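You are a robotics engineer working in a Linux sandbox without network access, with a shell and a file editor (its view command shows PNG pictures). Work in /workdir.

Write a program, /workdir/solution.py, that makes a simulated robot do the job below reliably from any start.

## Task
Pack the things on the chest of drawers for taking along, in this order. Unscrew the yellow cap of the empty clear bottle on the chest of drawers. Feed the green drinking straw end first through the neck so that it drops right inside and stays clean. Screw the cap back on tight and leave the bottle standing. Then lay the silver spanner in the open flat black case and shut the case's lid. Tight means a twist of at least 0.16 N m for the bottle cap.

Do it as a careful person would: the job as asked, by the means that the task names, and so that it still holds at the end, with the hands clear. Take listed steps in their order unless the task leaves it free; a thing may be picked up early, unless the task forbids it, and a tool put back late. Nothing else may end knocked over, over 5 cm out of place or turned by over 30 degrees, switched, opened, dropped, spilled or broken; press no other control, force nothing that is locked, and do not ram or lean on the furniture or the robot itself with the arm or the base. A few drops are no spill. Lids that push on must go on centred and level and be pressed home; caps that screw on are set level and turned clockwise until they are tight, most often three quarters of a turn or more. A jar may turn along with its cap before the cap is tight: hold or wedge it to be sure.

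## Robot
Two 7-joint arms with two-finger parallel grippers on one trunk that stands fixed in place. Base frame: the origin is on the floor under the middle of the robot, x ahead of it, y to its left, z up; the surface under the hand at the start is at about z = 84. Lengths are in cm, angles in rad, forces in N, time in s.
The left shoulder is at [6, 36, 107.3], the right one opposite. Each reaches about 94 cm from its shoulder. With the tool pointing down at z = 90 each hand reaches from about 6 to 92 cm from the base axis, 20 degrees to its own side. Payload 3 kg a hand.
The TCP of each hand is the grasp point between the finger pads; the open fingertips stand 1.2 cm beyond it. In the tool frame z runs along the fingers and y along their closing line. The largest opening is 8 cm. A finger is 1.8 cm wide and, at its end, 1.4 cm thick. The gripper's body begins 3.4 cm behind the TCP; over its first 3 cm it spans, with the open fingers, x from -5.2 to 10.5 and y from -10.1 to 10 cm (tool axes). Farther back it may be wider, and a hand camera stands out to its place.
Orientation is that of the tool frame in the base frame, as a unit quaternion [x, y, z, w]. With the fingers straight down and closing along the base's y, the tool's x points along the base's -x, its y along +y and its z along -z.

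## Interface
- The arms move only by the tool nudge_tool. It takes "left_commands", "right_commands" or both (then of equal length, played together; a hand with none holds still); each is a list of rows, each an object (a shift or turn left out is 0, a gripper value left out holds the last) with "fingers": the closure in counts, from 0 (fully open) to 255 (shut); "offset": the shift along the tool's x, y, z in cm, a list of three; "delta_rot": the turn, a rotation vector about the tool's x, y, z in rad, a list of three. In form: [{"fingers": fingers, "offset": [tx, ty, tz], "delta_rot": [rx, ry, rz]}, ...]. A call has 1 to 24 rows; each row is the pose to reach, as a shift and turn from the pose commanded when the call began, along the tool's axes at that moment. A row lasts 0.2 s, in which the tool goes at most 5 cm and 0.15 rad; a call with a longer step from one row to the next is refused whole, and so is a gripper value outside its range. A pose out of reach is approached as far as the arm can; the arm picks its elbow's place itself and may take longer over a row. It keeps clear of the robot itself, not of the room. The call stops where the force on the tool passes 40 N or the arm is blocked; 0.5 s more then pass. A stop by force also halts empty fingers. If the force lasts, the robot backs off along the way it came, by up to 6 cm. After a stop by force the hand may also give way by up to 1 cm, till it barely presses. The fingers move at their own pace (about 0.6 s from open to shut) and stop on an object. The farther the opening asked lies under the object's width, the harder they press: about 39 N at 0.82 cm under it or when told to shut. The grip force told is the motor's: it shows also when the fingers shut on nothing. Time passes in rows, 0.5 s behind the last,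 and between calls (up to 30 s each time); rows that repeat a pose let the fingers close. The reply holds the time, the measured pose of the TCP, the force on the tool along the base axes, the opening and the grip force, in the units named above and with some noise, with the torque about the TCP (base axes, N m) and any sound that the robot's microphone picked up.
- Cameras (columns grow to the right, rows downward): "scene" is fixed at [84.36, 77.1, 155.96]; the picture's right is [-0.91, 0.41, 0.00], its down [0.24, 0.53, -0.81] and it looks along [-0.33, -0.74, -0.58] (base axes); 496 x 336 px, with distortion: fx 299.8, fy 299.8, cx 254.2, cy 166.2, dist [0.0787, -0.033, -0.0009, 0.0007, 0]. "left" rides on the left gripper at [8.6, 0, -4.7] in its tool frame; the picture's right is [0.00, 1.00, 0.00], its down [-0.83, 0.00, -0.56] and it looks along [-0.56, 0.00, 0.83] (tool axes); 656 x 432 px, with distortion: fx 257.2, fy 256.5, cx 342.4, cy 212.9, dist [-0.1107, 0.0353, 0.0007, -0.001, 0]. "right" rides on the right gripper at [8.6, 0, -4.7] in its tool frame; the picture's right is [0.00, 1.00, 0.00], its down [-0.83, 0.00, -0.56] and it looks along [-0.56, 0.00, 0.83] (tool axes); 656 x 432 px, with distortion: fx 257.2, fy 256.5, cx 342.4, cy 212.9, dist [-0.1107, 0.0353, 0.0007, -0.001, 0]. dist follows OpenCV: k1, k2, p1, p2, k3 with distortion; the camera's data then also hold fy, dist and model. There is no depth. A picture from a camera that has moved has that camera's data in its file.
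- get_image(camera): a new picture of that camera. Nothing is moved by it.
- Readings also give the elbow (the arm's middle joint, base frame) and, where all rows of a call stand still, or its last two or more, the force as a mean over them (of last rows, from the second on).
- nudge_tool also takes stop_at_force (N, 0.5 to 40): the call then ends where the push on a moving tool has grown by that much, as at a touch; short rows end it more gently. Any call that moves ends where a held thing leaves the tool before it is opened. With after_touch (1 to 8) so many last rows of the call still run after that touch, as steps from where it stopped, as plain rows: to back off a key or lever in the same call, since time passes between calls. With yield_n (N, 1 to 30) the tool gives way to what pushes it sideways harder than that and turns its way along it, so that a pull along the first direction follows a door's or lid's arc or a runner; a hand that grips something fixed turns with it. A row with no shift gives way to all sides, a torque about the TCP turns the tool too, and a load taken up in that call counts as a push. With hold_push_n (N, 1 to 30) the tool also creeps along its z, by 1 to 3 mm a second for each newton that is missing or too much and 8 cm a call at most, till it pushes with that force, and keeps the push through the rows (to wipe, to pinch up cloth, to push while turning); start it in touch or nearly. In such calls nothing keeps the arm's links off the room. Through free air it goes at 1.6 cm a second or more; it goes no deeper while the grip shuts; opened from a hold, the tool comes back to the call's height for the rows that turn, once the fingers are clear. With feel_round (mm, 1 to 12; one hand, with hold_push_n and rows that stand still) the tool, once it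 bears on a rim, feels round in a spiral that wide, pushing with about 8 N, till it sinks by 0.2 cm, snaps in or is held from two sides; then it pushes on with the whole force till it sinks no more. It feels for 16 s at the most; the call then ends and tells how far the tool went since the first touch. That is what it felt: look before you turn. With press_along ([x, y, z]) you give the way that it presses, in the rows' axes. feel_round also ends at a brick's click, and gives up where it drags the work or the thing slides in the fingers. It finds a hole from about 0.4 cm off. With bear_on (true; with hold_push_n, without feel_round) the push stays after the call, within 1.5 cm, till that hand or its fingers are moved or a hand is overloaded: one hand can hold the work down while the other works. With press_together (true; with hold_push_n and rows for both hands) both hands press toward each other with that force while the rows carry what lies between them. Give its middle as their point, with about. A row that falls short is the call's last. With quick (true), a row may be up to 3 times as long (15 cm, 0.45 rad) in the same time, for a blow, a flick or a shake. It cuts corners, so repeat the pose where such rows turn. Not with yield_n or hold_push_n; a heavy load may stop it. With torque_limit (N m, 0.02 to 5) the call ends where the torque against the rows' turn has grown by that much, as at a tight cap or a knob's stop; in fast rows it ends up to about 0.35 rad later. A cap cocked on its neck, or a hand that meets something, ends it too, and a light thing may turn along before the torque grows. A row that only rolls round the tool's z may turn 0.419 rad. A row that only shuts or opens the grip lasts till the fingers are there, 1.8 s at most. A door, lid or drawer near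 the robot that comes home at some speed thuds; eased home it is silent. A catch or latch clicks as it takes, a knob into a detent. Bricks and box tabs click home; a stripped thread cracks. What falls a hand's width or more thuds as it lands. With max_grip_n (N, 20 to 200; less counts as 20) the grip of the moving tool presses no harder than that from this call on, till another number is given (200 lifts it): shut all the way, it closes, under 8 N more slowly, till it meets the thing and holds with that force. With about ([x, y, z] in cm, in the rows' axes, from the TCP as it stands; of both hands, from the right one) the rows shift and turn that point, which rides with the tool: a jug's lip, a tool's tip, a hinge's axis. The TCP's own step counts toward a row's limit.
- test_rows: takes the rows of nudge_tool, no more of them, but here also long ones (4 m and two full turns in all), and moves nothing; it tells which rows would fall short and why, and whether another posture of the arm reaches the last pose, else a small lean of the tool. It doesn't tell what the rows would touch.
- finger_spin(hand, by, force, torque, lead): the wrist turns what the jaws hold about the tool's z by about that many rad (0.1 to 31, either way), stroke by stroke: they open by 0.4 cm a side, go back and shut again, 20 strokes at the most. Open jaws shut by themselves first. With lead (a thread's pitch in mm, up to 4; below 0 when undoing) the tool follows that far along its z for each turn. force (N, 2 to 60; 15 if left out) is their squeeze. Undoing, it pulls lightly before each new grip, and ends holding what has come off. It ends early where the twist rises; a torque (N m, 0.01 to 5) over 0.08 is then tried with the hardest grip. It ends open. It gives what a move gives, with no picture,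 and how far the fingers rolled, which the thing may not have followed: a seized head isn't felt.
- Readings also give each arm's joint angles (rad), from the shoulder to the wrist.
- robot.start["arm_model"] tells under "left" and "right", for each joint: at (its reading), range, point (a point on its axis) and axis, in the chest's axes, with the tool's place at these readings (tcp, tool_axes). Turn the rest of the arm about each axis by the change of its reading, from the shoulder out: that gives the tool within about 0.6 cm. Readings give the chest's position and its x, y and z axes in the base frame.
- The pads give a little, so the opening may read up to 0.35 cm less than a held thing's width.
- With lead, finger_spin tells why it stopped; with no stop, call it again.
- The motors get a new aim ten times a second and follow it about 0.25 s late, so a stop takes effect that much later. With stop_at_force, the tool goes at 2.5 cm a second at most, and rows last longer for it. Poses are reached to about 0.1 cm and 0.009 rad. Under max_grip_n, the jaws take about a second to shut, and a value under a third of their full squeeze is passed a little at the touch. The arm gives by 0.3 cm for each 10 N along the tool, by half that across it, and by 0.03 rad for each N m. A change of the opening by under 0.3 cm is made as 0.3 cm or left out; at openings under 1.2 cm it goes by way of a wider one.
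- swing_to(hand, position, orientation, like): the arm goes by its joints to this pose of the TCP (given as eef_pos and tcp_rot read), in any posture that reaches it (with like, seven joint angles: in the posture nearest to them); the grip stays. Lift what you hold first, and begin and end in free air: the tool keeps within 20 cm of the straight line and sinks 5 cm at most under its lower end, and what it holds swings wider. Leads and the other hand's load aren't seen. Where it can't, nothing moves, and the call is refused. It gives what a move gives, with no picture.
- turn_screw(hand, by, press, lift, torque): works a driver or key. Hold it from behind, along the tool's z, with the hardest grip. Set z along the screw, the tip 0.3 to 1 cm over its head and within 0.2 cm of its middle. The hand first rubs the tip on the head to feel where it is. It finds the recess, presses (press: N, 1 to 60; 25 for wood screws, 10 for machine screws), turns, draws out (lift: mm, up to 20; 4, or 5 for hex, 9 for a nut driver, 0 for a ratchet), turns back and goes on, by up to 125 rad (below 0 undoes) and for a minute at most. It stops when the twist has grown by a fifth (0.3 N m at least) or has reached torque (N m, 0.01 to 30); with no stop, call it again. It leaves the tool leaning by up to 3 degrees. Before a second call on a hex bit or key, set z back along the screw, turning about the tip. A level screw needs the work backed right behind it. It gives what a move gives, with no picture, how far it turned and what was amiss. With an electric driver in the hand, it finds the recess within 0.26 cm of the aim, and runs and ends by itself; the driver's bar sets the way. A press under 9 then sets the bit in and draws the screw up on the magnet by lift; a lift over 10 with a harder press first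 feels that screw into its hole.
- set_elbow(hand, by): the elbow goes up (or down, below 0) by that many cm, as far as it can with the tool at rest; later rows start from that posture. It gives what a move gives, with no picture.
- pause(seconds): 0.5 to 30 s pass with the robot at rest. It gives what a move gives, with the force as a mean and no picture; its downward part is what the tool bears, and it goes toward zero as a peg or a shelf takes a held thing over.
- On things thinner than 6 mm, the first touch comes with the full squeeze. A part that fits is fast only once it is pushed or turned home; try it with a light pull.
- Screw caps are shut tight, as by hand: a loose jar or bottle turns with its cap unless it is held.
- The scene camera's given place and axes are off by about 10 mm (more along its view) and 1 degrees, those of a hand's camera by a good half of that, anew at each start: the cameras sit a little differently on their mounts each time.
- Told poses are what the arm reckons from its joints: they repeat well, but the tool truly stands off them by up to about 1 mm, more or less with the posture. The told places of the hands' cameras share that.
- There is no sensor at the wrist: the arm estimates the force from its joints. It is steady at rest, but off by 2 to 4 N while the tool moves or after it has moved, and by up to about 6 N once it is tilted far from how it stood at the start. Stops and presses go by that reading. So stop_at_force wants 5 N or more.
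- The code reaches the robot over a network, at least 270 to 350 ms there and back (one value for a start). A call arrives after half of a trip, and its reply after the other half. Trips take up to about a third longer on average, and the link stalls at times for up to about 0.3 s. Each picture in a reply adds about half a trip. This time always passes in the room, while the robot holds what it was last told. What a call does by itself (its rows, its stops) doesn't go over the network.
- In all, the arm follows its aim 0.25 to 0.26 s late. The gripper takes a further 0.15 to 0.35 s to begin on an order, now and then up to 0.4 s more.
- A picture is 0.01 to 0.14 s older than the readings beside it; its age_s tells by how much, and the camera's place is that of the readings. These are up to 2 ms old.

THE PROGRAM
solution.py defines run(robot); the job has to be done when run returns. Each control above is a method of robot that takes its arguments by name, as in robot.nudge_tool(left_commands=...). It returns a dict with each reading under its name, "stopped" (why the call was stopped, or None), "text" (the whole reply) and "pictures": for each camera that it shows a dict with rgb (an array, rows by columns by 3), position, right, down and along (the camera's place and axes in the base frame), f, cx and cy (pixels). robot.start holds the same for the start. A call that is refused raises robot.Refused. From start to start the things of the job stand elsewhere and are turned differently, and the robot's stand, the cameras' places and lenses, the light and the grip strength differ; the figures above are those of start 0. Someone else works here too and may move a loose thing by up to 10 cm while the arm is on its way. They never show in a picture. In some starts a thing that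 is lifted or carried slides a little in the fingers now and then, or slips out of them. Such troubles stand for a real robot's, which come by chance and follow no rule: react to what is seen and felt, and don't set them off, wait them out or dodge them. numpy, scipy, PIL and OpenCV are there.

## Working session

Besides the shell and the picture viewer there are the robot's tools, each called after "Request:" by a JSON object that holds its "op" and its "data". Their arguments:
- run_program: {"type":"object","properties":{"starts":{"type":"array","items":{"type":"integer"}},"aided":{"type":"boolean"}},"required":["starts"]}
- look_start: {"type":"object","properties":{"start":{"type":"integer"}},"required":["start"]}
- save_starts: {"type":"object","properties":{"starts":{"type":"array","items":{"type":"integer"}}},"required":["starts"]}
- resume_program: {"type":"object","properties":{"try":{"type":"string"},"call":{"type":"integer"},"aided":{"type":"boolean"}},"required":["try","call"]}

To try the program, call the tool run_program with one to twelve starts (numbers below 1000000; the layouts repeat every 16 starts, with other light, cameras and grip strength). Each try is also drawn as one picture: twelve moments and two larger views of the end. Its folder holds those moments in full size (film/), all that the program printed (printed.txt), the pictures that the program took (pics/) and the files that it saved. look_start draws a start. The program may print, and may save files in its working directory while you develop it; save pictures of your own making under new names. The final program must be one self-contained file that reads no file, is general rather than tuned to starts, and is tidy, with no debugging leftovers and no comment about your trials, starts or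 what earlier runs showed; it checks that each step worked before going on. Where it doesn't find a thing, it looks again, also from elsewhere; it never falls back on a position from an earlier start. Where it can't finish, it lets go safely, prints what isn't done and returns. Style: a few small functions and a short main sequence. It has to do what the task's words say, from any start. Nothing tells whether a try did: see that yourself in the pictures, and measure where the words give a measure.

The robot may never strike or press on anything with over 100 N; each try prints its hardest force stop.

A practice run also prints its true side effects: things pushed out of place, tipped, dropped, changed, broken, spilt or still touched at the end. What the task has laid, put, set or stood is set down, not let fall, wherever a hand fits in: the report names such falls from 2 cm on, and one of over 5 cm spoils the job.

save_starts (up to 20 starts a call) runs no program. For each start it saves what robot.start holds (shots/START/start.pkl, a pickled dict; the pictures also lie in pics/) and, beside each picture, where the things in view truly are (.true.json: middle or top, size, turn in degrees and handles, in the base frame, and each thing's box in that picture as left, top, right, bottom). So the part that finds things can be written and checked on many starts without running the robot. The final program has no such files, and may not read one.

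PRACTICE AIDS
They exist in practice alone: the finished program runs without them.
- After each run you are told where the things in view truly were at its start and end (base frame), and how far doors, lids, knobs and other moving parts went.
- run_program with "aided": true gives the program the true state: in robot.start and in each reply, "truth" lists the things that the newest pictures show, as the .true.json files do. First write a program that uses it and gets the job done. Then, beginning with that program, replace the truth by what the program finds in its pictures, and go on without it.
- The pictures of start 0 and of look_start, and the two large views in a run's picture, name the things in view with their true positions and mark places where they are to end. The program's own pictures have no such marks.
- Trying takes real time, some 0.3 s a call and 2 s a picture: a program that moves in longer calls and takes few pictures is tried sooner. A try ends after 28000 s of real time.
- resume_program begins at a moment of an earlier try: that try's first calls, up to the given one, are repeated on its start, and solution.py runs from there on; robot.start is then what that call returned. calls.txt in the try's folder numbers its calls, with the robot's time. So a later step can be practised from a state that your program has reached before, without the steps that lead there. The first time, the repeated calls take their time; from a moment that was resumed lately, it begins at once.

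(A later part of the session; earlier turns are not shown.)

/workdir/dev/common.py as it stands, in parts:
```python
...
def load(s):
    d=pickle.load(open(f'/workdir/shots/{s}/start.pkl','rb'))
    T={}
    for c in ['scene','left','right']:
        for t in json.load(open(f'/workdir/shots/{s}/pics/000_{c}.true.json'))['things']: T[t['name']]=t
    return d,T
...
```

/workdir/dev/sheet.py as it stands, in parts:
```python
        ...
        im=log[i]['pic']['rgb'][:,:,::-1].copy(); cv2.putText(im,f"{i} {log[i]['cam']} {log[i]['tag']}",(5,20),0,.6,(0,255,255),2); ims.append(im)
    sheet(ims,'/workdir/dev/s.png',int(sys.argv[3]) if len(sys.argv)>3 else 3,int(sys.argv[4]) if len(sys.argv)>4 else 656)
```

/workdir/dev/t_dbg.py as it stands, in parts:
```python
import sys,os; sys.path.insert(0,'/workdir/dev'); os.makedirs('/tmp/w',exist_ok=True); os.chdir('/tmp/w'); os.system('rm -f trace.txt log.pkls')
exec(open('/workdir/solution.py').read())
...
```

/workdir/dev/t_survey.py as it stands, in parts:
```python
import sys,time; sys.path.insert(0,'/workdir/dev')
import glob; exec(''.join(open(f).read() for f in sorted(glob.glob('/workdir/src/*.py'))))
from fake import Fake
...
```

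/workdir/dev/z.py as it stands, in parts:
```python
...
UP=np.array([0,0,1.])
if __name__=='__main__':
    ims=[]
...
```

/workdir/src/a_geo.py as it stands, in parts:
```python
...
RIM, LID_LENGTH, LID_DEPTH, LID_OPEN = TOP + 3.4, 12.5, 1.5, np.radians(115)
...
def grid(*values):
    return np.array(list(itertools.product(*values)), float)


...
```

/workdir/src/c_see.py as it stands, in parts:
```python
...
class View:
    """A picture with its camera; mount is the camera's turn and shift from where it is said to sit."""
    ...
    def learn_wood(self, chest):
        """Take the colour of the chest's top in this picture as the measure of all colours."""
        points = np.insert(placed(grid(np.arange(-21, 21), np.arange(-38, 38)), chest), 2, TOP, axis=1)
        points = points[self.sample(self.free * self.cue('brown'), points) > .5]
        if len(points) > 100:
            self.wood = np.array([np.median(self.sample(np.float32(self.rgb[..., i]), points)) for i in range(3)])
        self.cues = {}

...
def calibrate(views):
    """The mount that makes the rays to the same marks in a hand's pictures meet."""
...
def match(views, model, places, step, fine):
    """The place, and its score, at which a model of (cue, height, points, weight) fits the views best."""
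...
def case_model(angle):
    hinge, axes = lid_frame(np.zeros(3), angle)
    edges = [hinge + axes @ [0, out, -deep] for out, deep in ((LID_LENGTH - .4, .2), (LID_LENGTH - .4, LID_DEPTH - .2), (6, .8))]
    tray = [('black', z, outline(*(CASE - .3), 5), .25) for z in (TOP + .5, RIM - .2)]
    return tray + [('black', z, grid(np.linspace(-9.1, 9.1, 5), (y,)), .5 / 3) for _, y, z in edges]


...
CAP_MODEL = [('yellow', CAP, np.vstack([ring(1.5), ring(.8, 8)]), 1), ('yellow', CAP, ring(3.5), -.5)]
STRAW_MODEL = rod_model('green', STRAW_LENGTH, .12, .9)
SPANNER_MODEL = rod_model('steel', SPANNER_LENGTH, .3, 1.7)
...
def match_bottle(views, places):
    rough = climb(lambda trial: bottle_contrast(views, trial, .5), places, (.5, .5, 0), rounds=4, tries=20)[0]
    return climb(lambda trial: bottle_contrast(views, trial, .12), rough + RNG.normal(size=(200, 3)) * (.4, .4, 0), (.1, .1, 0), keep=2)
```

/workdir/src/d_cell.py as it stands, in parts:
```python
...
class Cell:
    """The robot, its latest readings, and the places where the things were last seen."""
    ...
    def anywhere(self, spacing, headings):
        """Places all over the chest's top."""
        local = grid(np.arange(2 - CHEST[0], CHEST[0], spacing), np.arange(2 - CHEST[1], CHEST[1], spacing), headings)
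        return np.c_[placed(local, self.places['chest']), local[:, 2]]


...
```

```bash
cd /workdir; ls runs; cat runs/01[34]*start13/trace.txt | cut -c1-220
```

```text
002_start0
003_start0
004_start0
005_start0
006_start0
007_start0
008_start0
009_start0
010_start0
011_start0
012_start0
014_start1
014_start10
014_start13
014_start7
1 t2.4 swing<travel<look<survey R  [59.53, -9.61, 108.47] F[1.6, -0.1, 0.0] w8.0 g0.0  dq0.02
2 t2.4 picture<picture<look<survey R {'camera': 'right'} [59.53, -9.61, 108.47] F[1.6, -0.1, 0.0] w8.0 g0.0  pic3
3 t5.6 swing<travel<look<survey R  [66.02, -18.05, 110.69] F[-1.9, 0.4, -1.7] w8.0 g0.0  dq0.04
4 t7.3 swing<travel<look<survey R  [68.35, -14.54, 115.29] F[-1.6, 1.8, 0.4] w8.0 g0.1  dq0.01
5 t8.7 swing<travel<look<survey R  [70.47, -14.15, 110.45] F[-1.1, 0.8, -0.3] w8.0 g0.0  dq0.01
6 t8.7 picture<picture<look<survey R {'camera': 'right'} [70.47, -14.15, 110.45] F[-1.1, 0.8, -0.3] w8.0 g0.0  pic4
7 t12.6 swing<travel<look<survey R  [69.68, -6.55, 115.41] F[-1.5, -0.9, 0.8] w8.0 g0.0  dq0.02
8 t12.6 picture<picture<look<survey R {'camera': 'right'} [69.68, -6.55, 115.41] F[-1.5, -0.9, 0.8] w8.0 g0.0  pic5
9 t15.2 swing<travel<look<survey R  [69.48, -3.91, 108.42] F[-1.0, -0.8, 0.5] w8.0 g0.1  dq0.01
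10 t15.2 picture<picture<look<survey R {'camera': 'right'} [69.48, -3.91, 108.42] F[-1.0, -0.8, 0.5] w8.0 g0.1  pic6
11 t18.4 swing<travel<look<survey R  [74.69, -14.36, 116.5] F[-2.7, -0.4, -0.6] w8.0 g0.1  dq0.00
12 t20.0 swing<travel<look<survey R  [69.2, -19.57, 111.02] F[0.1, 1.0, 0.3] w8.0 g0.0  dq0.01
13 t21.5 swing<travel<look<survey R  [64.26, -13.2, 112.37] F[0.3, -0.1, 0.3] w8.0 g0.2  dq0.04
14 t21.5 picture<picture<look<survey R {'camera': 'right'} [64.26, -13.2, 112.37] F[0.3, -0.1, 0.3] w8.0 g0.2  pic7
15 t24.9 swing<travel<look<survey R  [69.21, -5.98, 115.05] F[-1.4, 0.9, 0.7] w8.0 g0.0  dq0.05
16 t26.9 swing<travel<look<survey R  [78.48, -13.11, 112.58] F[0.0, 0.6, -1.4] w8.0 g0.0  dq0.02
17 t28.9 swing<travel<look<survey R  [58.96, -4.43, 110.32] F[0.7, 0.8, 1.7] w8.0 g0.0  dq0.05
18 t28.9 picture<picture<look<survey R {'camera': 'right'} [58.96, -4.43, 110.32] F[0.7, 0.8, 1.7] w8.0 g0.0  pic8
19 t33.4 swing<travel<park<survey R  [55.06, -30.86, 128.91] F[0.3, -0.6, -1.8] w8.0 g0.1  dq0.02
20 t35.3 swing<travel<park<survey R  [29.83, -48.11, 137.09] F[-1.1, -0.1, 2.1] w8.0 g0.1  dq0.03
21 t36.9 swing<travel<park<survey R  [19.95, -59.96, 137.97] F[-0.5, -0.3, 1.5] w8.0 g0.2  dq0.03
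22 t39.2 swing<travel<look<survey L  [58.26, 16.07, 107.02] F[0.3, -2.2, 1.9] w8.0 g0.1  dq0.06
23 t39.2 picture<picture<look<survey L {'camera': 'left'} [58.26, 16.07, 107.02] F[0.3, -2.2, 1.9] w8.0 g0.1  pic9
24 t42.4 swing<travel<look<survey L  [59.46, 15.74, 117.61] F[-1.0, -0.1, -0.9] w8.0 g0.0  dq0.08
25 t44.1 swing<travel<look<survey L  [57.53, 5.29, 119.28] F[-0.3, 1.1, 1.1] w8.0 g0.0  dq0.09
26 t46.4 swing<travel<look<survey L  [61.81, 0.51, 110.51] F[-0.8, -1.0, 1.2] w8.0 g0.0  dq0.01
27 t46.4 picture<picture<look<survey L {'camera': 'left'} [61.81, 0.51, 110.51] F[-0.8, -1.0, 1.2] w8.0 g0.0  pic10
28 t51.4 swing<travel<look<survey L  [67.98, 5.11, 117.67] F[-0.6, -2.8, 0.5] w8.0 g0.1  dq0.03
29 t51.4 picture<picture<look<survey L {'camera': 'left'} [67.98, 5.11, 117.67] F[-0.6, -2.8, 0.5] w8.0 g0.1  pic11
30 t54.4 swing<travel<look<survey L  [68.86, 7.91, 109.22] F[-1.0, -0.6, 1.5] w8.0 g0.0  dq0.03
31 t54.4 picture<picture<look<survey L {'camera': 'left'} [68.86, 7.91, 109.22] F[-1.0, -0.6, 1.5] w8.0 g0.0  pic12
32 t57.0 swing<travel<look<survey L  [71.27, 10.31, 115.1] F[0.4, -0.6, 2.1] w8.0 g0.2  dq0.02
33 t57.0 picture<picture<look<survey L {'camera': 'left'} [71.27, 10.31, 115.1] F[0.4, -0.6, 2.1] w8.0 g0.2  pic13
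34 t61.0 swing<travel<look<survey L  [69.74, 17.98, 110.49] F[1.3, -0.4, 1.4] w8.0 g0.0  dq0.06
35 t61.0 picture<picture<look<survey L {'camera': 'left'} [69.74, 17.98, 110.49] F[1.3, -0.4, 1.4] w8.0 g0.0  pic14
36 t65.5 swing<travel<park<survey L  [20.0, 59.99, 137.99] F[0.0, -0.9, 1.3] w8.0 g0.0  dq0.02
```

Request:
{"op": "run_program", "data": {"starts": [0,2,3,4,5,6,8,9,11,12,14,15], "aided": true}}

```text
start 0: the program ran to its end; ended at 61 s after 36 calls; force stops 0; side effects: none; picture: runs/015_start0/film.png
truly, at the start (base frame, cm): empty bottle middle [65.0, 5.4, 95.2], turned 145.0 degrees; drinking straw middle [74.0, 24.5, 84.3], turned 135.0 degrees; spare bottle top [65.0, 5.4, 84.4], turned 145.0 degrees; spanner middle [58.5, 18.2, 84.3], turned 62.0 degrees; tool case top [56.5, -10.4, 84.4], turned -119.0 degrees; tool case lid middle [65.6, -15.4, 92.8], turned to 115.0 degrees (shut 0.0, open 115.0); bottle cap middle [65.0, 5.4, 106.0], turned 145.0 degrees
truly, at the end (base frame, cm): empty bottle middle [65.0, 5.4, 95.2], turned 145.0 degrees; drinking straw middle [74.0, 24.5, 84.3], turned 135.0 degrees; spare bottle top [65.0, 5.4, 84.4], turned 145.0 degrees; spanner middle [58.5, 18.2, 84.3], turned 62.0 degrees; tool case top [56.5, -10.4, 84.4], turned -119.0 degrees; tool case lid middle [65.6, -15.4, 92.8], turned to 115.0 degrees (shut 0.0, open 115.0)
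truly, parts that move: tool case lid turns from 0 (shut) to 115 (open) degrees: 115 at the start, 115 to 115 on the way, 115 at the end; desk fan vanes turns from 0 (shut) to 180 (open) degrees: 0 at the start, 0 to 0 on the way, 0 at the end; top chest drawer slides from 0 (shut) to 343 (open) mm: 0 at the start, 0 to 0 on the way, 0 at the end; desk fan speed dial turns from 0 (shut) to 120 (open) degrees: 0 at the start, 0 to 0 on the way, 0 at the end
right [-0.01 -0.   -0.   -0.01  0.73  0.46] 0.11408167959829114
left [-0.   -0.   -0.01  0.    0.2  -0.13] 0.11476997124824835
{'chest': array([74.44,  9.65, -0.78]), 'fan': array([92.77, 23.99, -0.78]), 'unseen': array([73.71, 10.02, -0.79])} 60.6 73.52006149291992

start 2: the program ran to its end; ended at 61 s after 32 calls; force stops 0; side effects: none; picture: runs/015_start2/film.png
truly, at the start (base frame, cm): empty bottle middle [74.8, -8.8, 95.2], turned 48.0 degrees; drinking straw middle [81.1, 17.5, 84.3], turned 135.0 degrees; spare bottle top [74.8, -8.8, 84.4], turned 48.0 degrees; spanner middle [56.7, -1.0, 84.3], turned 127.0 degrees; tool case top [62.8, -23.9, 84.4], turned 147.0 degrees; tool case lid middle [57.2, -32.6, 92.8], turned to 115.0 degrees (shut 0.0, open 115.0); bottle cap middle [74.8, -8.8, 106.0], turned 48.0 degrees
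truly, at the end (base frame, cm): empty bottle middle [74.8, -8.8, 95.2], turned 48.0 degrees; drinking straw middle [81.1, 17.5, 84.3], turned 135.0 degrees; spare bottle top [74.8, -8.8, 84.4], turned 48.0 degrees; spanner middle [56.7, -1.0, 84.3], turned 127.0 degrees; tool case top [62.8, -23.9, 84.4], turned 147.0 degrees; tool case lid middle [57.2, -32.6, 92.8], turned to 115.0 degrees (shut 0.0, open 115.0)
truly, parts that move: tool case lid turns from 0 (shut) to 115 (open) degrees: 115 at the start, 115 to 115 on the way, 115 at the end; desk fan vanes turns from 0 (shut) to 180 (open) degrees: 0 at the start, 0 to 0 on the way, 0 at the end; top chest drawer slides from 0 (shut) to 343 (open) mm: 0 at the start, 0 to 0 on the way, 0 at the end; desk fan speed dial turns from 0 (shut) to 120 (open) degrees: 0 at the start, 0 to 0 on the way, 0 at the end
right [ 0.02  0.01 -0.01  0.12  1.03 -0.14] 0.20233929160104575
left [-0.02  0.    0.    0.1  -0.07 -1.01] 0.2711406472467704
{'chest': array([82.02,  2.83, -0.77]), 'fan': array([100.06,  16.72,  -0.77]), 'unseen': array([81.33,  1.46, -0.78])} 60.5 68.52534103393555

start 3: the program ran to its end; ended at 63 s after 32 calls; force stops 0; side effects: none; picture: runs/015_start3/film.png
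truly, at the start (base frame, cm): empty bottle middle [58.3, 11.4, 95.2], turned -76.0 degrees; drinking straw middle [77.6, 21.0, 84.3], turned 135.0 degrees; spare bottle top [58.3, 11.4, 84.4], turned -76.0 degrees; spanner middle [44.3, -4.1, 84.3], turned -121.0 degrees; tool case top [67.8, -9.7, 84.4], turned 36.0 degrees; tool case lid middle [61.8, -1.3, 92.8], turned to 115.0 degrees (shut 0.0, open 115.0); bottle cap middle [58.3, 11.4, 106.0], turned -76.0 degrees
truly, at the end (base frame, cm): empty bottle middle [58.3, 11.4, 95.2], turned -76.0 degrees; drinking straw middle [77.6, 21.0, 84.3], turned 135.0 degrees; spare bottle top [58.3, 11.4, 84.4], turned -76.0 degrees; spanner middle [44.3, -4.1, 84.3], turned -121.0 degrees; tool case top [67.8, -9.7, 84.4], turned 36.0 degrees; tool case lid middle [61.8, -1.3, 92.8], turned to 115.0 degrees (shut 0.0, open 115.0)
truly, parts that move: tool case lid turns from 0 (shut) to 115 (open) degrees: 115 at the start, 115 to 115 on the way, 115 at the end; desk fan vanes turns from 0 (shut) to 180 (open) degrees: 0 at the start, 0 to 0 on the way, 0 at the end; top chest drawer slides from 0 (shut) to 343 (open) mm: 0 at the start, 0 to 0 on the way, 0 at the end; desk fan speed dial turns from 0 (shut) to 120 (open) degrees: 0 at the start, 0 to 0 on the way, 0 at the end
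right [-0.   -0.01  0.    0.04 -0.48 -1.61] 0.11055354166183555
left [ 0.    0.01  0.01 -0.2  -0.65 -0.59] 0.15476528083158878
{'chest': array([77.87,  6.32, -0.79]), 'fan': array([96.51, 20.53, -0.79]), 'unseen': array([78.72,  6.45, -0.79])} 62.6 73.56913709640503

start 4: the program ran to its end; ended at 47 s after 26 calls; force stops 0; side effects: none; picture: runs/015_start4/film.png
truly, at the start (base frame, cm): empty bottle middle [69.3, 3.0, 95.2], turned 24.0 degrees; drinking straw middle [77.6, 21.0, 84.3], turned 135.0 degrees; spare bottle top [69.3, 3.0, 84.4], turned 24.0 degrees; spanner middle [55.2, -2.3, 84.3], turned 41.0 degrees; tool case top [65.5, -15.2, 84.4], turned -55.0 degrees; tool case lid middle [74.0, -9.2, 92.8], turned to 115.0 degrees (shut 0.0, open 115.0); bottle cap middle [69.3, 3.0, 106.0], turned 24.0 degrees
truly, at the end (base frame, cm): empty bottle middle [69.3, 3.0, 95.2], turned 24.0 degrees; drinking straw middle [77.6, 21.0, 84.3], turned 135.0 degrees; spare bottle top [69.3, 3.0, 84.4], turned 24.0 degrees; spanner middle [55.2, -2.3, 84.3], turned 41.0 degrees; tool case top [65.5, -15.2, 84.4], turned -55.0 degrees; tool case lid middle [74.0, -9.2, 92.8], turned to 115.0 degrees (shut 0.0, open 115.0)
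truly, parts that move: tool case lid turns from 0 (shut) to 115 (open) degrees: 115 at the start, 115 to 115 on the way, 115 at the end; desk fan vanes turns from 0 (shut) to 180 (open) degrees: 0 at the start, 0 to 0 on the way, 0 at the end; top chest drawer slides from 0 (shut) to 343 (open) mm: 0 at the start, 0 to 0 on the way, 0 at the end; desk fan speed dial turns from 0 (shut) to 120 (open) degrees: 0 at the start, 0 to 0 on the way, 0 at the end
right [-0.01 -0.01  0.    0.22 -0.34 -0.  ] 0.13263913680164574
left [ 0.    0.01  0.01  0.51 -0.09  0.76] 0.16058558314036564
{'chest': array([77.96,  6.42, -0.78]), 'fan': array([96.04, 20.47, -0.78]), 'unseen': array([76.88,  6.33, -0.83])} 46.6 55.9034104347229

start 5: the program ran to its end; ended at 72 s after 43 calls; force stops 0; side effects: none; picture: runs/015_start5/film.png
truly, at the start (base frame, cm): empty bottle middle [70.6, 0.2, 95.2], turned 111.0 degrees; drinking straw middle [74.0, 24.5, 84.3], turned 135.0 degrees; spare bottle top [70.6, 0.2, 84.4], turned 111.0 degrees; spanner middle [54.9, 4.3, 84.3], turned 67.0 degrees; tool case top [60.0, -18.6, 84.4], turned 16.0 degrees; tool case lid middle [57.1, -8.7, 92.8], turned to 115.0 degrees (shut 0.0, open 115.0); bottle cap middle [70.6, 0.2, 106.0], turned 111.0 degrees
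truly, at the end (base frame, cm): empty bottle middle [70.6, 0.2, 95.2], turned 111.0 degrees; drinking straw middle [74.0, 24.5, 84.3], turned 135.0 degrees; spare bottle top [70.6, 0.2, 84.4], turned 111.0 degrees; spanner middle [54.9, 4.3, 84.3], turned 67.0 degrees; tool case top [60.0, -18.6, 84.4], turned 16.0 degrees; tool case lid middle [57.1, -8.7, 92.8], turned to 115.0 degrees (shut 0.0, open 115.0)
truly, parts that move: tool case lid turns from 0 (shut) to 115 (open) degrees: 115 at the start, 115 to 115 on the way, 115 at the end; top chest drawer slides from 0 (shut) to 343 (open) mm: 0 at the start, 0 to 0 on the way, 0 at the end; desk fan vanes turns from 0 (shut) to 180 (open) degrees: 0 at the start, 0 to 0 on the way, 0 at the end; desk fan speed dial turns from 0 (shut) to 120 (open) degrees: 0 at the start, 0 to 0 on the way, 0 at the end
right [-0.    0.01 -0.01 -0.09  0.52  0.69] 0.14510166366156074
left [ 0.    0.    0.01  0.16  0.35 -0.81] 0.11777730153387361
{'chest': array([74.2 ,  9.74, -0.78]), 'fan': array([92.97, 24.21, -0.78]), 'unseen': array([74.27,  9.73, -0.78])} 71.5 87.20840191841125

start 6: the program crashed; ended at 22 s after 15 calls; force stops 0; side effects: none; picture: runs/015_start6/film.png
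truly, at the start (base frame, cm): empty bottle middle [63.6, 16.3, 95.2], turned 95.0 degrees; drinking straw middle [77.6, 21.0, 84.3], turned 135.0 degrees; spare bottle top [63.6, 16.3, 84.4], turned 95.0 degrees; spanner middle [55.2, 1.3, 84.3], turned 65.0 degrees; tool case top [64.9, -19.9, 84.4], turned 73.0 degrees; tool case lid middle [55.0, -16.9, 92.8], turned to 115.0 degrees (shut 0.0, open 115.0); bottle cap middle [63.6, 16.3, 106.0], turned 95.0 degrees
truly, at the end (base frame, cm): empty bottle middle [63.6, 16.3, 95.2], turned 95.0 degrees; drinking straw middle [77.6, 21.0, 84.3], turned 135.0 degrees; spare bottle top [63.6, 16.3, 84.4], turned 95.0 degrees; spanner middle [55.2, 1.3, 84.3], turned 65.0 degrees; tool case top [64.9, -19.9, 84.4], turned 73.0 degrees; tool case lid middle [55.0, -16.9, 92.8], turned to 115.0 degrees (shut 0.0, open 115.0); bottle cap middle [63.6, 16.3, 106.0], turned 95.0 degrees; desk fan plug middle [98.8, -5.5, 104.0], turned -135.0 degrees; desk fan vanes middle [95.3, 22.6, 110.5], turned to 0.0 degrees (shut 0.0, open 180.0); tool case middle [64.9, -19.9, 85.7], turned 73.0 degrees; desk fan middle [98.7, 20.2, 103.9], turned -125.0 degrees; desk fan speed dial middle [92.9, 24.3, 88.7], turned to 0.0 degrees (shut 0.0, open 120.0)
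truly, parts that move: tool case lid turns from 0 (shut) to 115 (open) degrees: 115 at the start, 115 to 115 on the way, 115 at the end; desk fan vanes turns from 0 (shut) to 180 (open) degrees: 0 at the start, 0 to 0 on the way, 0 at the end; top chest drawer slides from 0 (shut) to 343 (open) mm: 0 at the start, 0 to 0 on the way, 0 at the end; desk fan speed dial turns from 0 (shut) to 120 (open) degrees: 0 at the start, 0 to 0 on the way, 0 at the end
Traceback (most recent call last):
  File "solution.py", line 711, in run
    survey(cell); print(cell.places, cell.read['t'], _time.time() - t)
    ~~~~~~^^^^^^
  File "solution.py", line 671, in survey
    own = [first[arm.side]] + [arm.look(target, *wish) for wish in SURVEY]
                               ~~~~~~~~^^^^^^^^^^^^^^^
  File "solution.py", line 382, in look
    self.travel(choice[1][0])
    ~~~~~~~~~~~^^^^^^^^^^^^^^
  File "solution.py", line 320, in travel
    postures, knots = self.route(goal, self.cell.solids(self))
                      ~~~~~~~~~~^^^^^^^^^^^^^^^^^^^^^^^^^^^^^^
  File "solution.py", line 313, in route
    check(free.min() > min(free[0], free[-1], .8) - .5, f'no free way for the {self.side} arm')
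    ~~~~~^^^^^^^^^^^^^^^^^^^^^^^^^^^^^^^^^^^^^^^^^^^^^^^^^^^^^^^^^^^^^^^^^^^^^^^^^^^^^^^^^^^^^^
  File "solution.py", line 33, in check
    raise Trouble(words)
<run_path>.Trouble: no free way for the right arm

start 8: the program ran to its end; ended at 52 s after 28 calls; force stops 0; side effects: none; picture: runs/015_start8/film.png
truly, at the start (base frame, cm): empty bottle middle [85.2, -3.5, 95.2], turned 158.0 degrees; drinking straw middle [77.6, 21.0, 84.3], turned 135.0 degrees; spare bottle top [85.2, -3.5, 84.4], turned 158.0 degrees; spanner middle [57.1, 4.9, 84.3], turned -87.0 degrees; tool case top [65.7, -16.2, 84.4], turned -24.0 degrees; tool case lid middle [69.9, -6.8, 92.8], turned to 115.0 degrees (shut 0.0, open 115.0); desk fan vanes middle [95.3, 22.6, 110.5], turned to 0.0 degrees (shut 0.0, open 180.0); bottle cap middle [85.2, -3.5, 106.0], turned 158.0 degrees
truly, at the end (base frame, cm): empty bottle middle [85.2, -3.5, 95.2], turned 158.0 degrees; drinking straw middle [77.6, 21.0, 84.3], turned 135.0 degrees; spare bottle top [85.2, -3.5, 84.4], turned 158.0 degrees; spanner middle [57.1, 4.9, 84.3], turned -87.0 degrees; tool case top [65.7, -16.2, 84.4], turned -24.0 degrees; tool case lid middle [69.9, -6.8, 92.8], turned to 115.0 degrees (shut 0.0, open 115.0)
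truly, parts that move: tool case lid turns from 0 (shut) to 115 (open) degrees: 115 at the start, 115 to 115 on the way, 115 at the end; desk fan vanes turns from 0 (shut) to 180 (open) degrees: 0 at the start, 0 to 0 on the way, 0 at the end; top chest drawer slides from 0 (shut) to 343 (open) mm: 0 at the start, 0 to 0 on the way, 0 at the end; desk fan speed dial turns from 0 (shut) to 120 (open) degrees: 0 at the start, 0 to 0 on the way, 0 at the end
right [-0.   -0.01  0.01  0.63  0.04 -0.61] 0.06630504819295954
left [ 0.   -0.01 -0.   -0.01  0.12  1.62] 0.16802816405909007
{'chest': array([77.93,  6.23, -0.78]), 'fan': array([96.04, 20.37, -0.78]), 'unseen': array([78.12,  6.93, -0.77])} 52.0 62.535799980163574

start 9: the program ran to its end; ended at 58 s after 30 calls; force stops 0; side effects: none; picture: runs/015_start9/film.png
truly, at the start (base frame, cm): empty bottle middle [74.0, -1.5, 95.2], turned -146.0 degrees; drinking straw middle [77.6, 21.0, 84.3], turned 135.0 degrees; spare bottle top [74.0, -1.5, 84.4], turned -146.0 degrees; spanner middle [56.8, -9.6, 84.3], turned -129.0 degrees; tool case top [67.0, -17.5, 84.4], turned -140.0 degrees; tool case lid middle [73.7, -25.4, 92.8], turned to 115.0 degrees (shut 0.0, open 115.0); bottle cap middle [74.0, -1.5, 106.0], turned -146.0 degrees
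truly, at the end (base frame, cm): empty bottle middle [74.0, -1.5, 95.2], turned -146.0 degrees; drinking straw middle [77.6, 21.0, 84.3], turned 135.0 degrees; spare bottle top [74.0, -1.5, 84.4], turned -146.0 degrees; spanner middle [56.8, -9.6, 84.3], turned -129.0 degrees; tool case top [67.0, -17.5, 84.4], turned -140.0 degrees; tool case lid middle [73.7, -25.4, 92.8], turned to 115.0 degrees (shut 0.0, open 115.0)
truly, parts that move: tool case lid turns from 0 (shut) to 115 (open) degrees: 115 at the start, 115 to 115 on the way, 115 at the end; desk fan vanes turns from 0 (shut) to 180 (open) degrees: 0 at the start, 0 to 0 on the way, 0 at the end; top chest drawer slides from 0 (shut) to 343 (open) mm: 0 at the start, 0 to 0 on the way, 0 at the end; desk fan speed dial turns from 0 (shut) to 120 (open) degrees: 0 at the start, 0 to 0 on the way, 0 at the end
right [ 0.01  0.01 -0.01  0.01  0.52  1.96] 0.09291977887477985
left [ 0.01 -0.01 -0.   -0.1   0.62 -0.38] 0.09991507258949436
{'chest': array([77.93,  6.21, -0.79]), 'fan': array([96.56, 20.81, -0.79]), 'unseen': array([77.24,  6.01, -0.8 ])} 57.4 66.99929094314575

start 11: the program ran to its end; ended at 48 s after 26 calls; force stops 0; side effects: none; picture: runs/015_start11/film.png
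truly, at the start (base frame, cm): empty bottle middle [63.2, 9.5, 95.2], turned 119.0 degrees; drinking straw middle [77.6, 21.0, 84.3], turned 135.0 degrees; spare bottle top [63.2, 9.5, 84.4], turned 119.0 degrees; spanner middle [46.0, -6.4, 84.3], turned 61.0 degrees; tool case top [71.9, -13.6, 84.4], turned 91.0 degrees; tool case lid middle [61.6, -13.8, 92.8], turned to 115.0 degrees (shut 0.0, open 115.0); bottle cap middle [63.2, 9.5, 106.0], turned 119.0 degrees; desk fan vanes middle [95.3, 22.6, 110.5], turned to 0.0 degrees (shut 0.0, open 180.0)
truly, at the end (base frame, cm): empty bottle middle [63.2, 9.5, 95.2], turned 119.0 degrees; drinking straw middle [77.6, 21.0, 84.3], turned 135.0 degrees; spare bottle top [63.2, 9.5, 84.4], turned 119.0 degrees; spanner middle [46.0, -6.4, 84.3], turned 61.0 degrees; tool case top [71.9, -13.6, 84.4], turned 91.0 degrees; tool case lid middle [61.6, -13.8, 92.8], turned to 115.0 degrees (shut 0.0, open 115.0)
truly, parts that move: tool case lid turns from 0 (shut) to 115 (open) degrees: 115 at the start, 115 to 115 on the way, 115 at the end; desk fan vanes turns from 0 (shut) to 180 (open) degrees: 0 at the start, 0 to 0 on the way, 0 at the end; top chest drawer slides from 0 (shut) to 343 (open) mm: 0 at the start, 0 to 0 on the way, 0 at the end; desk fan speed dial turns from 0 (shut) to 120 (open) degrees: 0 at the start, 0 to 0 on the way, 0 at the end
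right [ 0.01 -0.01  0.   -0.2   0.39  1.29] 0.1689156009973952
left [ 0.    0.    0.01  0.52 -0.05 -1.41] 0.11351015026939296
{'chest': array([77.95,  6.23, -0.78]), 'fan': array([96.57, 20.78, -0.78]), 'unseen': array([77.89,  7.13, -0.78])} 47.6 54.95327019691467

start 12: the program ran to its end; ended at 60 s after 30 calls; force stops 0; side effects: none; picture: runs/015_start12/film.png
truly, at the start (base frame, cm): empty bottle middle [73.4, -1.7, 95.2], turned -28.0 degrees; drinking straw middle [81.1, 17.5, 84.3], turned 135.0 degrees; spare bottle top [73.4, -1.7, 84.4], turned -28.0 degrees; spanner middle [55.4, -6.2, 84.3], turned 14.0 degrees; tool case top [65.8, -14.8, 84.4], turned -135.0 degrees; tool case lid middle [73.1, -22.2, 92.8], turned to 115.0 degrees (shut 0.0, open 115.0); bottle cap middle [73.4, -1.7, 106.0], turned -28.0 degrees
truly, at the end (base frame, cm): empty bottle middle [73.4, -1.7, 95.2], turned -28.0 degrees; drinking straw middle [81.1, 17.5, 84.3], turned 135.0 degrees; spare bottle top [73.4, -1.7, 84.4], turned -28.0 degrees; spanner middle [55.4, -6.2, 84.3], turned 14.0 degrees; tool case top [65.8, -14.8, 84.4], turned -135.0 degrees; tool case lid middle [73.1, -22.2, 92.8], turned to 115.0 degrees (shut 0.0, open 115.0)
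truly, parts that move: tool case lid turns from 0 (shut) to 115 (open) degrees: 115 at the start, 115 to 115 on the way, 115 at the end; desk fan vanes turns from 0 (shut) to 180 (open) degrees: 0 at the start, 0 to 0 on the way, 0 at the end; top chest drawer slides from 0 (shut) to 343 (open) mm: 0 at the start, 0 to 0 on the way, 0 at the end; desk fan speed dial turns from 0 (shut) to 120 (open) degrees: 0 at the start, 0 to 0 on the way, 0 at the end
right [-0.   -0.   -0.01 -0.01  0.35  1.49] 0.10793132864465868
left [ 0.   -0.    0.01  0.21 -0.16  0.46] 0.14171869298179945
{'chest': array([81.67,  2.96, -0.78]), 'fan': array([99.77, 17.08, -0.78]), 'unseen': array([81.51,  3.71, -0.79])} 59.5 64.3314437866211

start 14: the program ran to its end; ended at 57 s after 32 calls; force stops 0; side effects: none; picture: runs/015_start14/film.png
truly, at the start (base frame, cm): empty bottle middle [81.1, 11.9, 95.2], turned -22.0 degrees; drinking straw middle [77.6, 28.1, 84.3], turned 135.0 degrees; spare bottle top [81.1, 11.9, 84.4], turned -22.0 degrees; spanner middle [59.9, 16.3, 84.3], turned -88.0 degrees; tool case top [68.9, -4.0, 84.4], turned 166.0 degrees; tool case lid middle [66.4, -14.0, 92.8], turned to 115.0 degrees (shut 0.0, open 115.0); bottle cap middle [81.1, 11.9, 106.0], turned -22.0 degrees; desk fan vanes middle [95.3, 29.7, 110.5], turned to 0.0 degrees (shut 0.0, open 180.0)
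truly, at the end (base frame, cm): empty bottle middle [81.1, 11.9, 95.2], turned -22.0 degrees; drinking straw middle [77.6, 28.1, 84.3], turned 135.0 degrees; spare bottle top [81.1, 11.9, 84.4], turned -22.0 degrees; spanner middle [59.9, 16.3, 84.3], turned -88.0 degrees; tool case top [68.9, -4.0, 84.4], turned 166.0 degrees; tool case lid middle [66.4, -14.0, 92.8], turned to 115.0 degrees (shut 0.0, open 115.0)
truly, parts that move: tool case lid turns from 0 (shut) to 115 (open) degrees: 115 at the start, 115 to 115 on the way, 115 at the end; desk fan vanes turns from 0 (shut) to 180 (open) degrees: 0 at the start, 0 to 0 on the way, 0 at the end; top chest drawer slides from 0 (shut) to 343 (open) mm: 0 at the start, 0 to 0 on the way, 0 at the end; desk fan speed dial turns from 0 (shut) to 120 (open) degrees: 0 at the start, 0 to 0 on the way, 0 at the end
right [ 0.    0.   -0.    1.09 -0.25  1.12] 0.09314882703953985
left [-0.02  0.02  0.   -0.11 -0.11 -0.35] 0.17040474938727146
{'chest': array([78.19, 13.32, -0.78]), 'fan': array([96.37, 27.96, -0.78]), 'unseen': array([77.72, 12.19, -0.77])} 56.6 68.63423347473145

start 15: the program ran to its end; ended at 65 s after 36 calls; force stops 0; side effects: none; picture: runs/015_start15/film.png
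truly, at the start (base frame, cm): empty bottle middle [70.4, 9.8, 95.2], turned 35.0 degrees; drinking straw middle [74.0, 24.5, 84.3], turned 135.0 degrees; spare bottle top [70.4, 9.8, 84.4], turned 35.0 degrees; spanner middle [43.6, 4.7, 84.3], turned -104.0 degrees; tool case top [57.1, -15.1, 84.4], turned 122.0 degrees; tool case lid middle [48.4, -20.6, 92.8], turned to 115.0 degrees (shut 0.0, open 115.0); bottle cap middle [70.4, 9.8, 106.0], turned 35.0 degrees; desk fan vanes middle [91.7, 26.1, 110.5], turned to 0.0 degrees (shut 0.0, open 180.0)
truly, at the end (base frame, cm): empty bottle middle [70.4, 9.8, 95.2], turned 35.0 degrees; drinking straw middle [74.0, 24.5, 84.3], turned 135.0 degrees; spare bottle top [70.4, 9.8, 84.4], turned 35.0 degrees; spanner middle [43.6, 4.7, 84.3], turned -104.0 degrees; tool case top [57.1, -15.1, 84.4], turned 122.0 degrees; tool case lid middle [48.4, -20.6, 92.8], turned to 115.0 degrees (shut 0.0, open 115.0)
truly, parts that move: tool case lid turns from 0 (shut) to 115 (open) degrees: 115 at the start, 115 to 115 on the way, 115 at the end; desk fan vanes turns from 0 (shut) to 180 (open) degrees: 0 at the start, 0 to 0 on the way, 0 at the end; top chest drawer slides from 0 (shut) to 343 (open) mm: 0 at the start, 0 to 0 on the way, 0 at the end; desk fan speed dial turns from 0 (shut) to 120 (open) degrees: 0 at the start, 0 to 0 on the way, 0 at the end
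right [-0.01  0.    0.   -0.45  0.36 -0.27] 0.10339457272616806
left [-0.   -0.01  0.   -0.03 -0.04  0.28] 0.11083165458108807
{'chest': array([74.33,  9.86, -0.79]), 'fan': array([92.89, 23.92, -0.79]), 'unseen': array([73.85, 10.03, -0.77])} 65.1 72.5129702091217
```

```bash
cd /workdir; grep -c REFUSED runs/01[45]*/trace.txt | tr '\n' ' '; cat > dev/logs.py <<'E'
import pickle,glob,sys
sys.path.insert(0,'/workdir/dev')
exec(''.join(open(f).read() for f in sorted(glob.glob('/workdir/src/*.py'))))
np.set_printoptions(precision=2,suppress=True,linewidth=200)
def readlog(run):
    out=[]; f=open(glob.glob(f'/workdir/runs/{run}/log.pkls')[0],'rb')
    while True:
        try: out.append(pickle.load(f))
        except EOFError: return out
def mkviews(log,mounts=None,chest=None):
    if mounts is None:
        mounts={l['cam']:l['mount'] for l in log}
    V=[View(l['pic'],mounts[l['cam']],l['balls']) for l in log]
    chest=log[-1]['places']['chest'] if chest is None else chest
    for v in V: v.learn_wood(chest)
    return V
def sheet(ims,cols=3,w=656,gamma=.75,name='/workdir/dev/s.png'):
    h=w*ims[0].shape[0]//ims[0].shape[1]
    ims=[cv2.resize(i,(w,h),interpolation=cv2.INTER_AREA if w<i.shape[1] else cv2.INTER_CUBIC) for i in ims]
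    while len(ims)%cols: ims.append(np.zeros_like(ims[0]))
    im=np.vstack([np.hstack(ims[i:i+cols]) for i in range(0,len(ims),cols)])
    cv2.imwrite(name,(255*(im/255)**gamma).astype(np.uint8))
def label(im,t):
    im=np.ascontiguousarray(im); cv2.putText(im,t,(5,22),0,.7,(0,255,255),2); return im
if __name__=='__main__':
    log=readlog(sys.argv[1]); idx=eval(sys.argv[2]) if len(sys.argv)>2 else range(len(log))
    sheet([label(log[i]['pic']['rgb'][:,:,::-1],f"{i} {log[i]['cam'][0]} {log[i]['tag']}") for i in idx],int(sys.argv[3]) if len(sys.argv)>3 else 3,int(sys.argv[4]) if len(sys.argv)>4 else 600)
E
python dev/logs.py 014_start10 "range(3,15)" 4 480
```

```text
runs/014_start1/trace.txt:0 runs/014_start10/trace.txt:0 runs/014_start13/trace.txt:0 runs/014_start7/trace.txt:0 runs/015_start0/trace.txt:1 runs/015_start11/trace.txt:0 runs/015_start12/trace.txt:0 runs/015_start14/trace.txt:0 runs/015_start15/trace.txt:2 runs/015_start2/trace.txt:0 runs/015_start3/trace.txt:0 runs/015_start4/trace.txt:0 runs/015_start5/trace.txt:3 runs/015_start6/trace.txt:2 runs/015_start8/trace.txt:0 runs/015_start9/trace.txt:0 
```

View /workdir/dev/s.png

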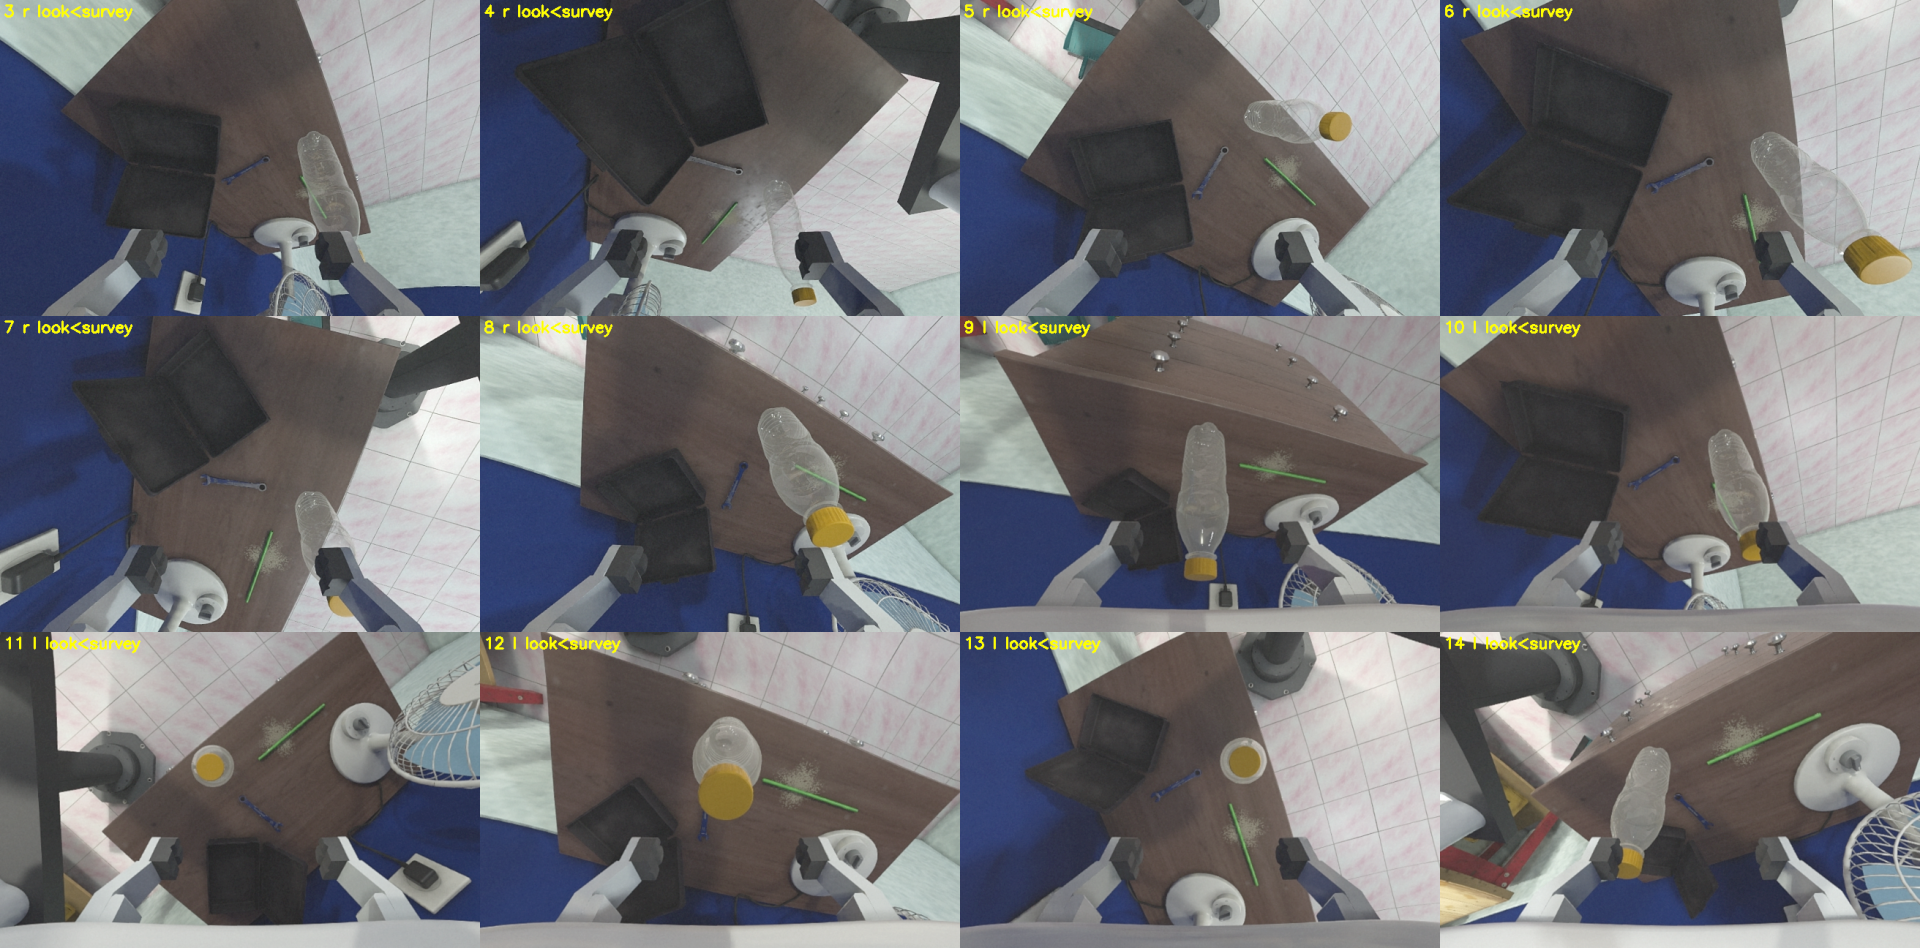

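```bash
cd /workdir; cat > dev/t_det.py <<'E'
from logs import *
import time,os
def err(p,t,yaw=None,mod=180):
    e=(p[:2]-t[:2]); s=f'{e[0]:5.2f} {e[1]:5.2f}'
    if yaw is not None: s+=f' {(np.degrees(p[2])-yaw+mod/2)%mod-mod/2:5.1f}'
    return s
for run in sorted(glob.glob('/workdir/runs/01[45]_*'),key=lambda r:int(r.split('start')[1])):
    run=os.path.basename(run)
    if run.endswith('start6'): continue
    log=readlog(run); T=log[-1]['truth']; mounts={}
    V=mkviews(log)
    f=f'/tmp/mount_{run}.pkl'
    if not os.path.exists(f):
        pickle.dump({c:calibrate([v for v,l in zip(V,log) if l['cam']==c])[0] for c in('left','right')},open(f,'wb'))
    mounts=pickle.load(open(f,'rb')); mounts['scene']=np.zeros(6)
    V=mkviews(log,mounts)
    c=Cell.__new__(Cell); c.places=log[-1]['places']
    for cam in('left','right'):
        W=[v for v,l in zip(V,log) if l['cam']==cam]; t=time.time(); out=f'{run[9:]:>2} {cam[0]}'
        p,s=match(W,CAP_MODEL,c.anywhere(1.5,[0]),(.5,.5,0),.2); B=np.array(T['empty bottle']['centre']); out+=f' cap {err(p,B)} {s:.2f}'
        p,s=match_bottle(W,p+grid(np.arange(-10,10,.7),np.arange(-10,10,.7),[0])); out+=f' |bot {err(p,B)} {s:.2f}'
        p,s=match(W,STRAW_MODEL,c.anywhere(1,np.radians(range(0,180,6))),(.6,.6,.04),.15); x=T['drinking straw']; out+=f" |str {err(p,np.array(x['centre']),x['yaw'])} {s:.2f}"
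        p,s=match(W,SPANNER_MODEL,c.anywhere(1,np.radians(range(0,180,10))),(.6,.6,.06),.2); x=T['spanner']; out+=f" |spa {err(p,np.array(x['centre']),x['yaw'])} {s:.2f}"
        p,s=match(W,case_model(LID_OPEN),c.anywhere(2,np.radians(range(0,360,10))),(1,1,.08),.3); x=T.get('tool case/top') or T['tool case']; out+=f" |case {err(p,np.array(x.get('top',x.get('centre'))),x['yaw'],360)} {s:.2f}"
        print(out,f'{time.time()-t:.1f}')
E
cd dev; python t_det.py; grep -B1 -A3 REFUSED ../runs/015_start6/trace.txt | cut -c1-260
```

```text
 0 l cap  0.02 -0.01 0.87 |bot -0.03  0.00 0.71 |str -0.02 -0.11 -89.6 0.89 |spa  0.10 -0.31  -1.0 0.73 |case  2.32 -6.41  97.9 0.81 1.8
 0 r cap -0.01  0.08 0.87 |bot -0.08 -0.01 0.68 |str  0.01 -0.14  90.0 0.80 |spa  0.05  0.06  -1.6 0.61 |case  4.42 -9.96 112.7 0.85 1.8
 1 l cap  0.35 -0.12 0.85 |bot  0.05  0.17 0.80 |str  0.09  0.06  90.0 0.88 |spa  0.05  0.14  -1.7 0.61 |case  0.58 -0.73   5.1 0.86 1.8
 1 r cap  0.21  0.23 0.80 |bot -0.05  0.04 0.78 |str  0.10  0.04 -89.9 0.79 |spa  0.04  0.26  -1.4 0.59 |case  0.25 -0.16   0.7 0.95 1.9
 2 l cap  0.07 -0.20 0.89 |bot  0.08 -0.19 0.76 |str  0.16  0.09 -89.7 0.84 |spa  0.57 -1.04  -0.7 0.71 |case  0.49 -0.69  -2.7 0.78 1.8
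 2 r cap  0.16 -0.06 0.86 |bot -0.03  0.05 0.61 |str  0.19 -0.43  89.8 0.72 |spa  1.17 -0.98   0.0 0.59 |case  0.73 -0.01  -0.9 0.79 1.8
 3 l cap  0.08 -0.06 0.86 |bot  0.10 -0.01 0.59 |str  0.04 -0.14 -90.0 0.88 |spa -0.03 -0.12  -1.9 0.73 |case  0.62 -0.89  -0.6 0.72 1.9
 3 r cap  0.04 -0.00 0.81 |bot -0.01 -0.03 0.27 |str  0.07  0.01 -90.0 0.63 |spa -0.25  0.06  -2.2 0.57 |case  0.10 -0.53  -1.2 0.90 2.0
 4 l cap -0.14  0.19 0.85 |bot -0.10  0.12 0.74 |str -0.21 -0.05 -89.6 0.92 |spa  0.16 -0.09  -3.0 0.74 |case -0.63 -0.96  10.0 0.80 1.8
 4 r cap  0.01  0.08 0.88 |bot -0.09 -0.00 0.71 |str -0.05  0.08 -90.0 0.78 |spa -0.11  0.01  -1.0 0.63 |case  0.14 -0.35   2.2 0.97 1.8
 5 l cap -0.04  0.09 0.76 |bot -0.07  0.07 0.82 |str -3.98 -4.02 -89.6 0.52 |spa  0.12 -0.17  -1.9 0.74 |case  0.81 -1.35   2.1 0.78 1.8
 5 r cap  0.13  0.17 0.89 |bot  0.01  0.03 0.69 |str  1.45  1.36 -90.0 0.56 |spa -0.36 -0.99   0.4 0.61 |case  0.35 -0.29   1.6 0.89 1.8
 7 l cap  0.48 -0.06 0.89 |bot -0.14 -0.28 0.86 |str  0.13 -0.10  90.0 0.90 |spa  0.56 -1.14   0.2 0.71 |case  0.02 -0.32   1.0 0.88 1.6
 7 r cap  0.49  0.62 0.87 |bot  0.03 -0.22 0.75 |str  0.14  0.09 -89.9 0.80 |spa  0.52 -0.96   0.1 0.65 |case  0.28 -0.21  -0.0 0.88 1.6
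 8 l cap -0.24  0.54 0.85 |bot -0.41  0.47 0.75 |str -0.02 -0.06  89.7 0.92 |spa  0.05  0.19  -3.0 0.73 |case  0.30 -0.14   6.0 0.91 1.7
 8 r cap -0.48  0.08 0.76 |bot -0.13  0.08 0.75 |str -0.03  0.01 -89.9 0.84 |spa -0.15  0.18  -3.0 0.68 |case  0.11 -0.00   0.7 0.95 1.8
 9 l cap  0.41 -0.27 0.83 |bot  0.12  0.03 0.79 |str  0.11 -0.02 -89.7 0.89 |spa  0.12 -0.13  -3.4 0.81 |case  0.59 -0.59   0.2 0.81 1.8
 9 r cap  0.37  0.13 0.86 |bot -0.01  0.01 0.73 |str -1.99 -1.99 -89.9 0.54 |spa -0.17  0.10  -2.7 0.72 |case  0.24 -0.49  -0.0 0.90 1.7
10 l cap  0.22  0.11 0.80 |bot  0.20  0.06 0.61 |str  0.03 -0.16  89.7 0.76 |spa -0.11 -0.10  -2.4 0.65 |case  4.21 -1.71  82.2 0.78 1.7
10 r cap  0.23  0.07 0.78 |bot  0.10 -0.09 0.42 |str  0.14 -0.09  90.0 0.61 |spa  0.08 -0.18  -3.0 0.66 |case  0.19 -0.42   1.6 0.94 1.8
11 l cap  0.02 -0.09 0.91 |bot -0.04  0.02 0.69 |str -0.18 -0.03 -89.8 0.82 |spa  0.18 -0.14  -2.0 0.69 |case  0.14 -0.39   0.8 0.74 1.7
11 r cap -0.06  0.07 0.78 |bot -0.07 -0.01 0.46 |str -0.06 -0.03 -90.0 0.61 |spa -0.16 -0.02  -0.9 0.68 |case -0.07 -0.39  -0.6 0.91 1.8
12 l cap -0.02 -0.03 0.88 |bot -0.14  0.06 0.77 |str -0.03 -0.07  89.7 0.87 |spa -0.07  0.04  -2.7 0.77 |case -0.20 -6.64  96.9 0.71 1.8
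12 r cap  0.05  0.10 0.86 |bot -0.07  0.09 0.68 |str  0.11  0.09 -90.0 0.76 |spa -0.06  0.14  -0.5 0.67 |case  0.01 -0.28   0.8 0.92 1.8
13 l cap  0.53 -0.53 0.80 |bot  0.05 -0.05 0.76 |str  0.18  0.08 -89.7 0.85 |spa -0.13 -0.24  -3.0 0.82 |case  0.98 -0.39  -3.9 0.78 1.7
13 r cap  0.32  0.10 0.87 |bot -0.03  0.02 0.77 |str -0.09 -0.22 -90.0 0.81 |spa -0.13  0.06  -0.4 0.64 |case  0.23  0.05  -0.4 0.91 1.8
14 l cap  0.25 -0.06 0.87 |bot  0.07  0.03 0.68 |str -0.14 -0.01 -89.6 0.84 |spa -0.16  0.03  -2.0 0.71 |case  0.15 -0.34  -0.4 0.81 1.8
14 r cap  0.32  0.19 0.84 |bot -0.02  0.02 0.56 |str -0.00 -0.17 -89.8 0.74 |spa -0.15  0.03  -3.8 0.58 |case  1.67 -8.46 -89.2 0.89 1.8
15 l cap  0.07 -0.03 0.92 |bot -0.16  0.05 0.73 |str -0.00 -0.03 -90.0 0.90 |spa -0.12  0.11  -4.4 0.62 |case  0.81 -0.45  -5.6 0.89 1.9
15 r cap  0.11  0.17 0.81 |bot -0.04  0.03 0.54 |str  0.03 -0.04 -90.0 0.65 |spa -0.44 -1.11  -1.1 0.54 |case  0.39 -0.31   0.9 0.90 1.8
10 t17.2 swing<travel<look<survey R  [70.27, -4.51, 112.56] F[0.5, -1.5, 1.8] w8.0 g0.1  dq0.02
REFUSED swing_to it found no way there; nothing moved
11 t18.9 swing<travel<look<survey R  [66.41, 1.06, 115.19] F[0.1, 0.0, 2.0] w8.0 g0.0  dq0.01
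REFUSED swing_to it found no way there; nothing moved
12 t21.9 follow<move<creep<travel<look<survey R  [64.97, 2.67, 116.16] F[-0.5, -1.7, 0.8] w8.0 g0.1 
13 t21.9 picture<picture<look<survey R {'camera': 'right'} [64.97, 2.67, 116.16] F[-0.5, -1.7, 0.8] w8.0 g0.1  pic7
```

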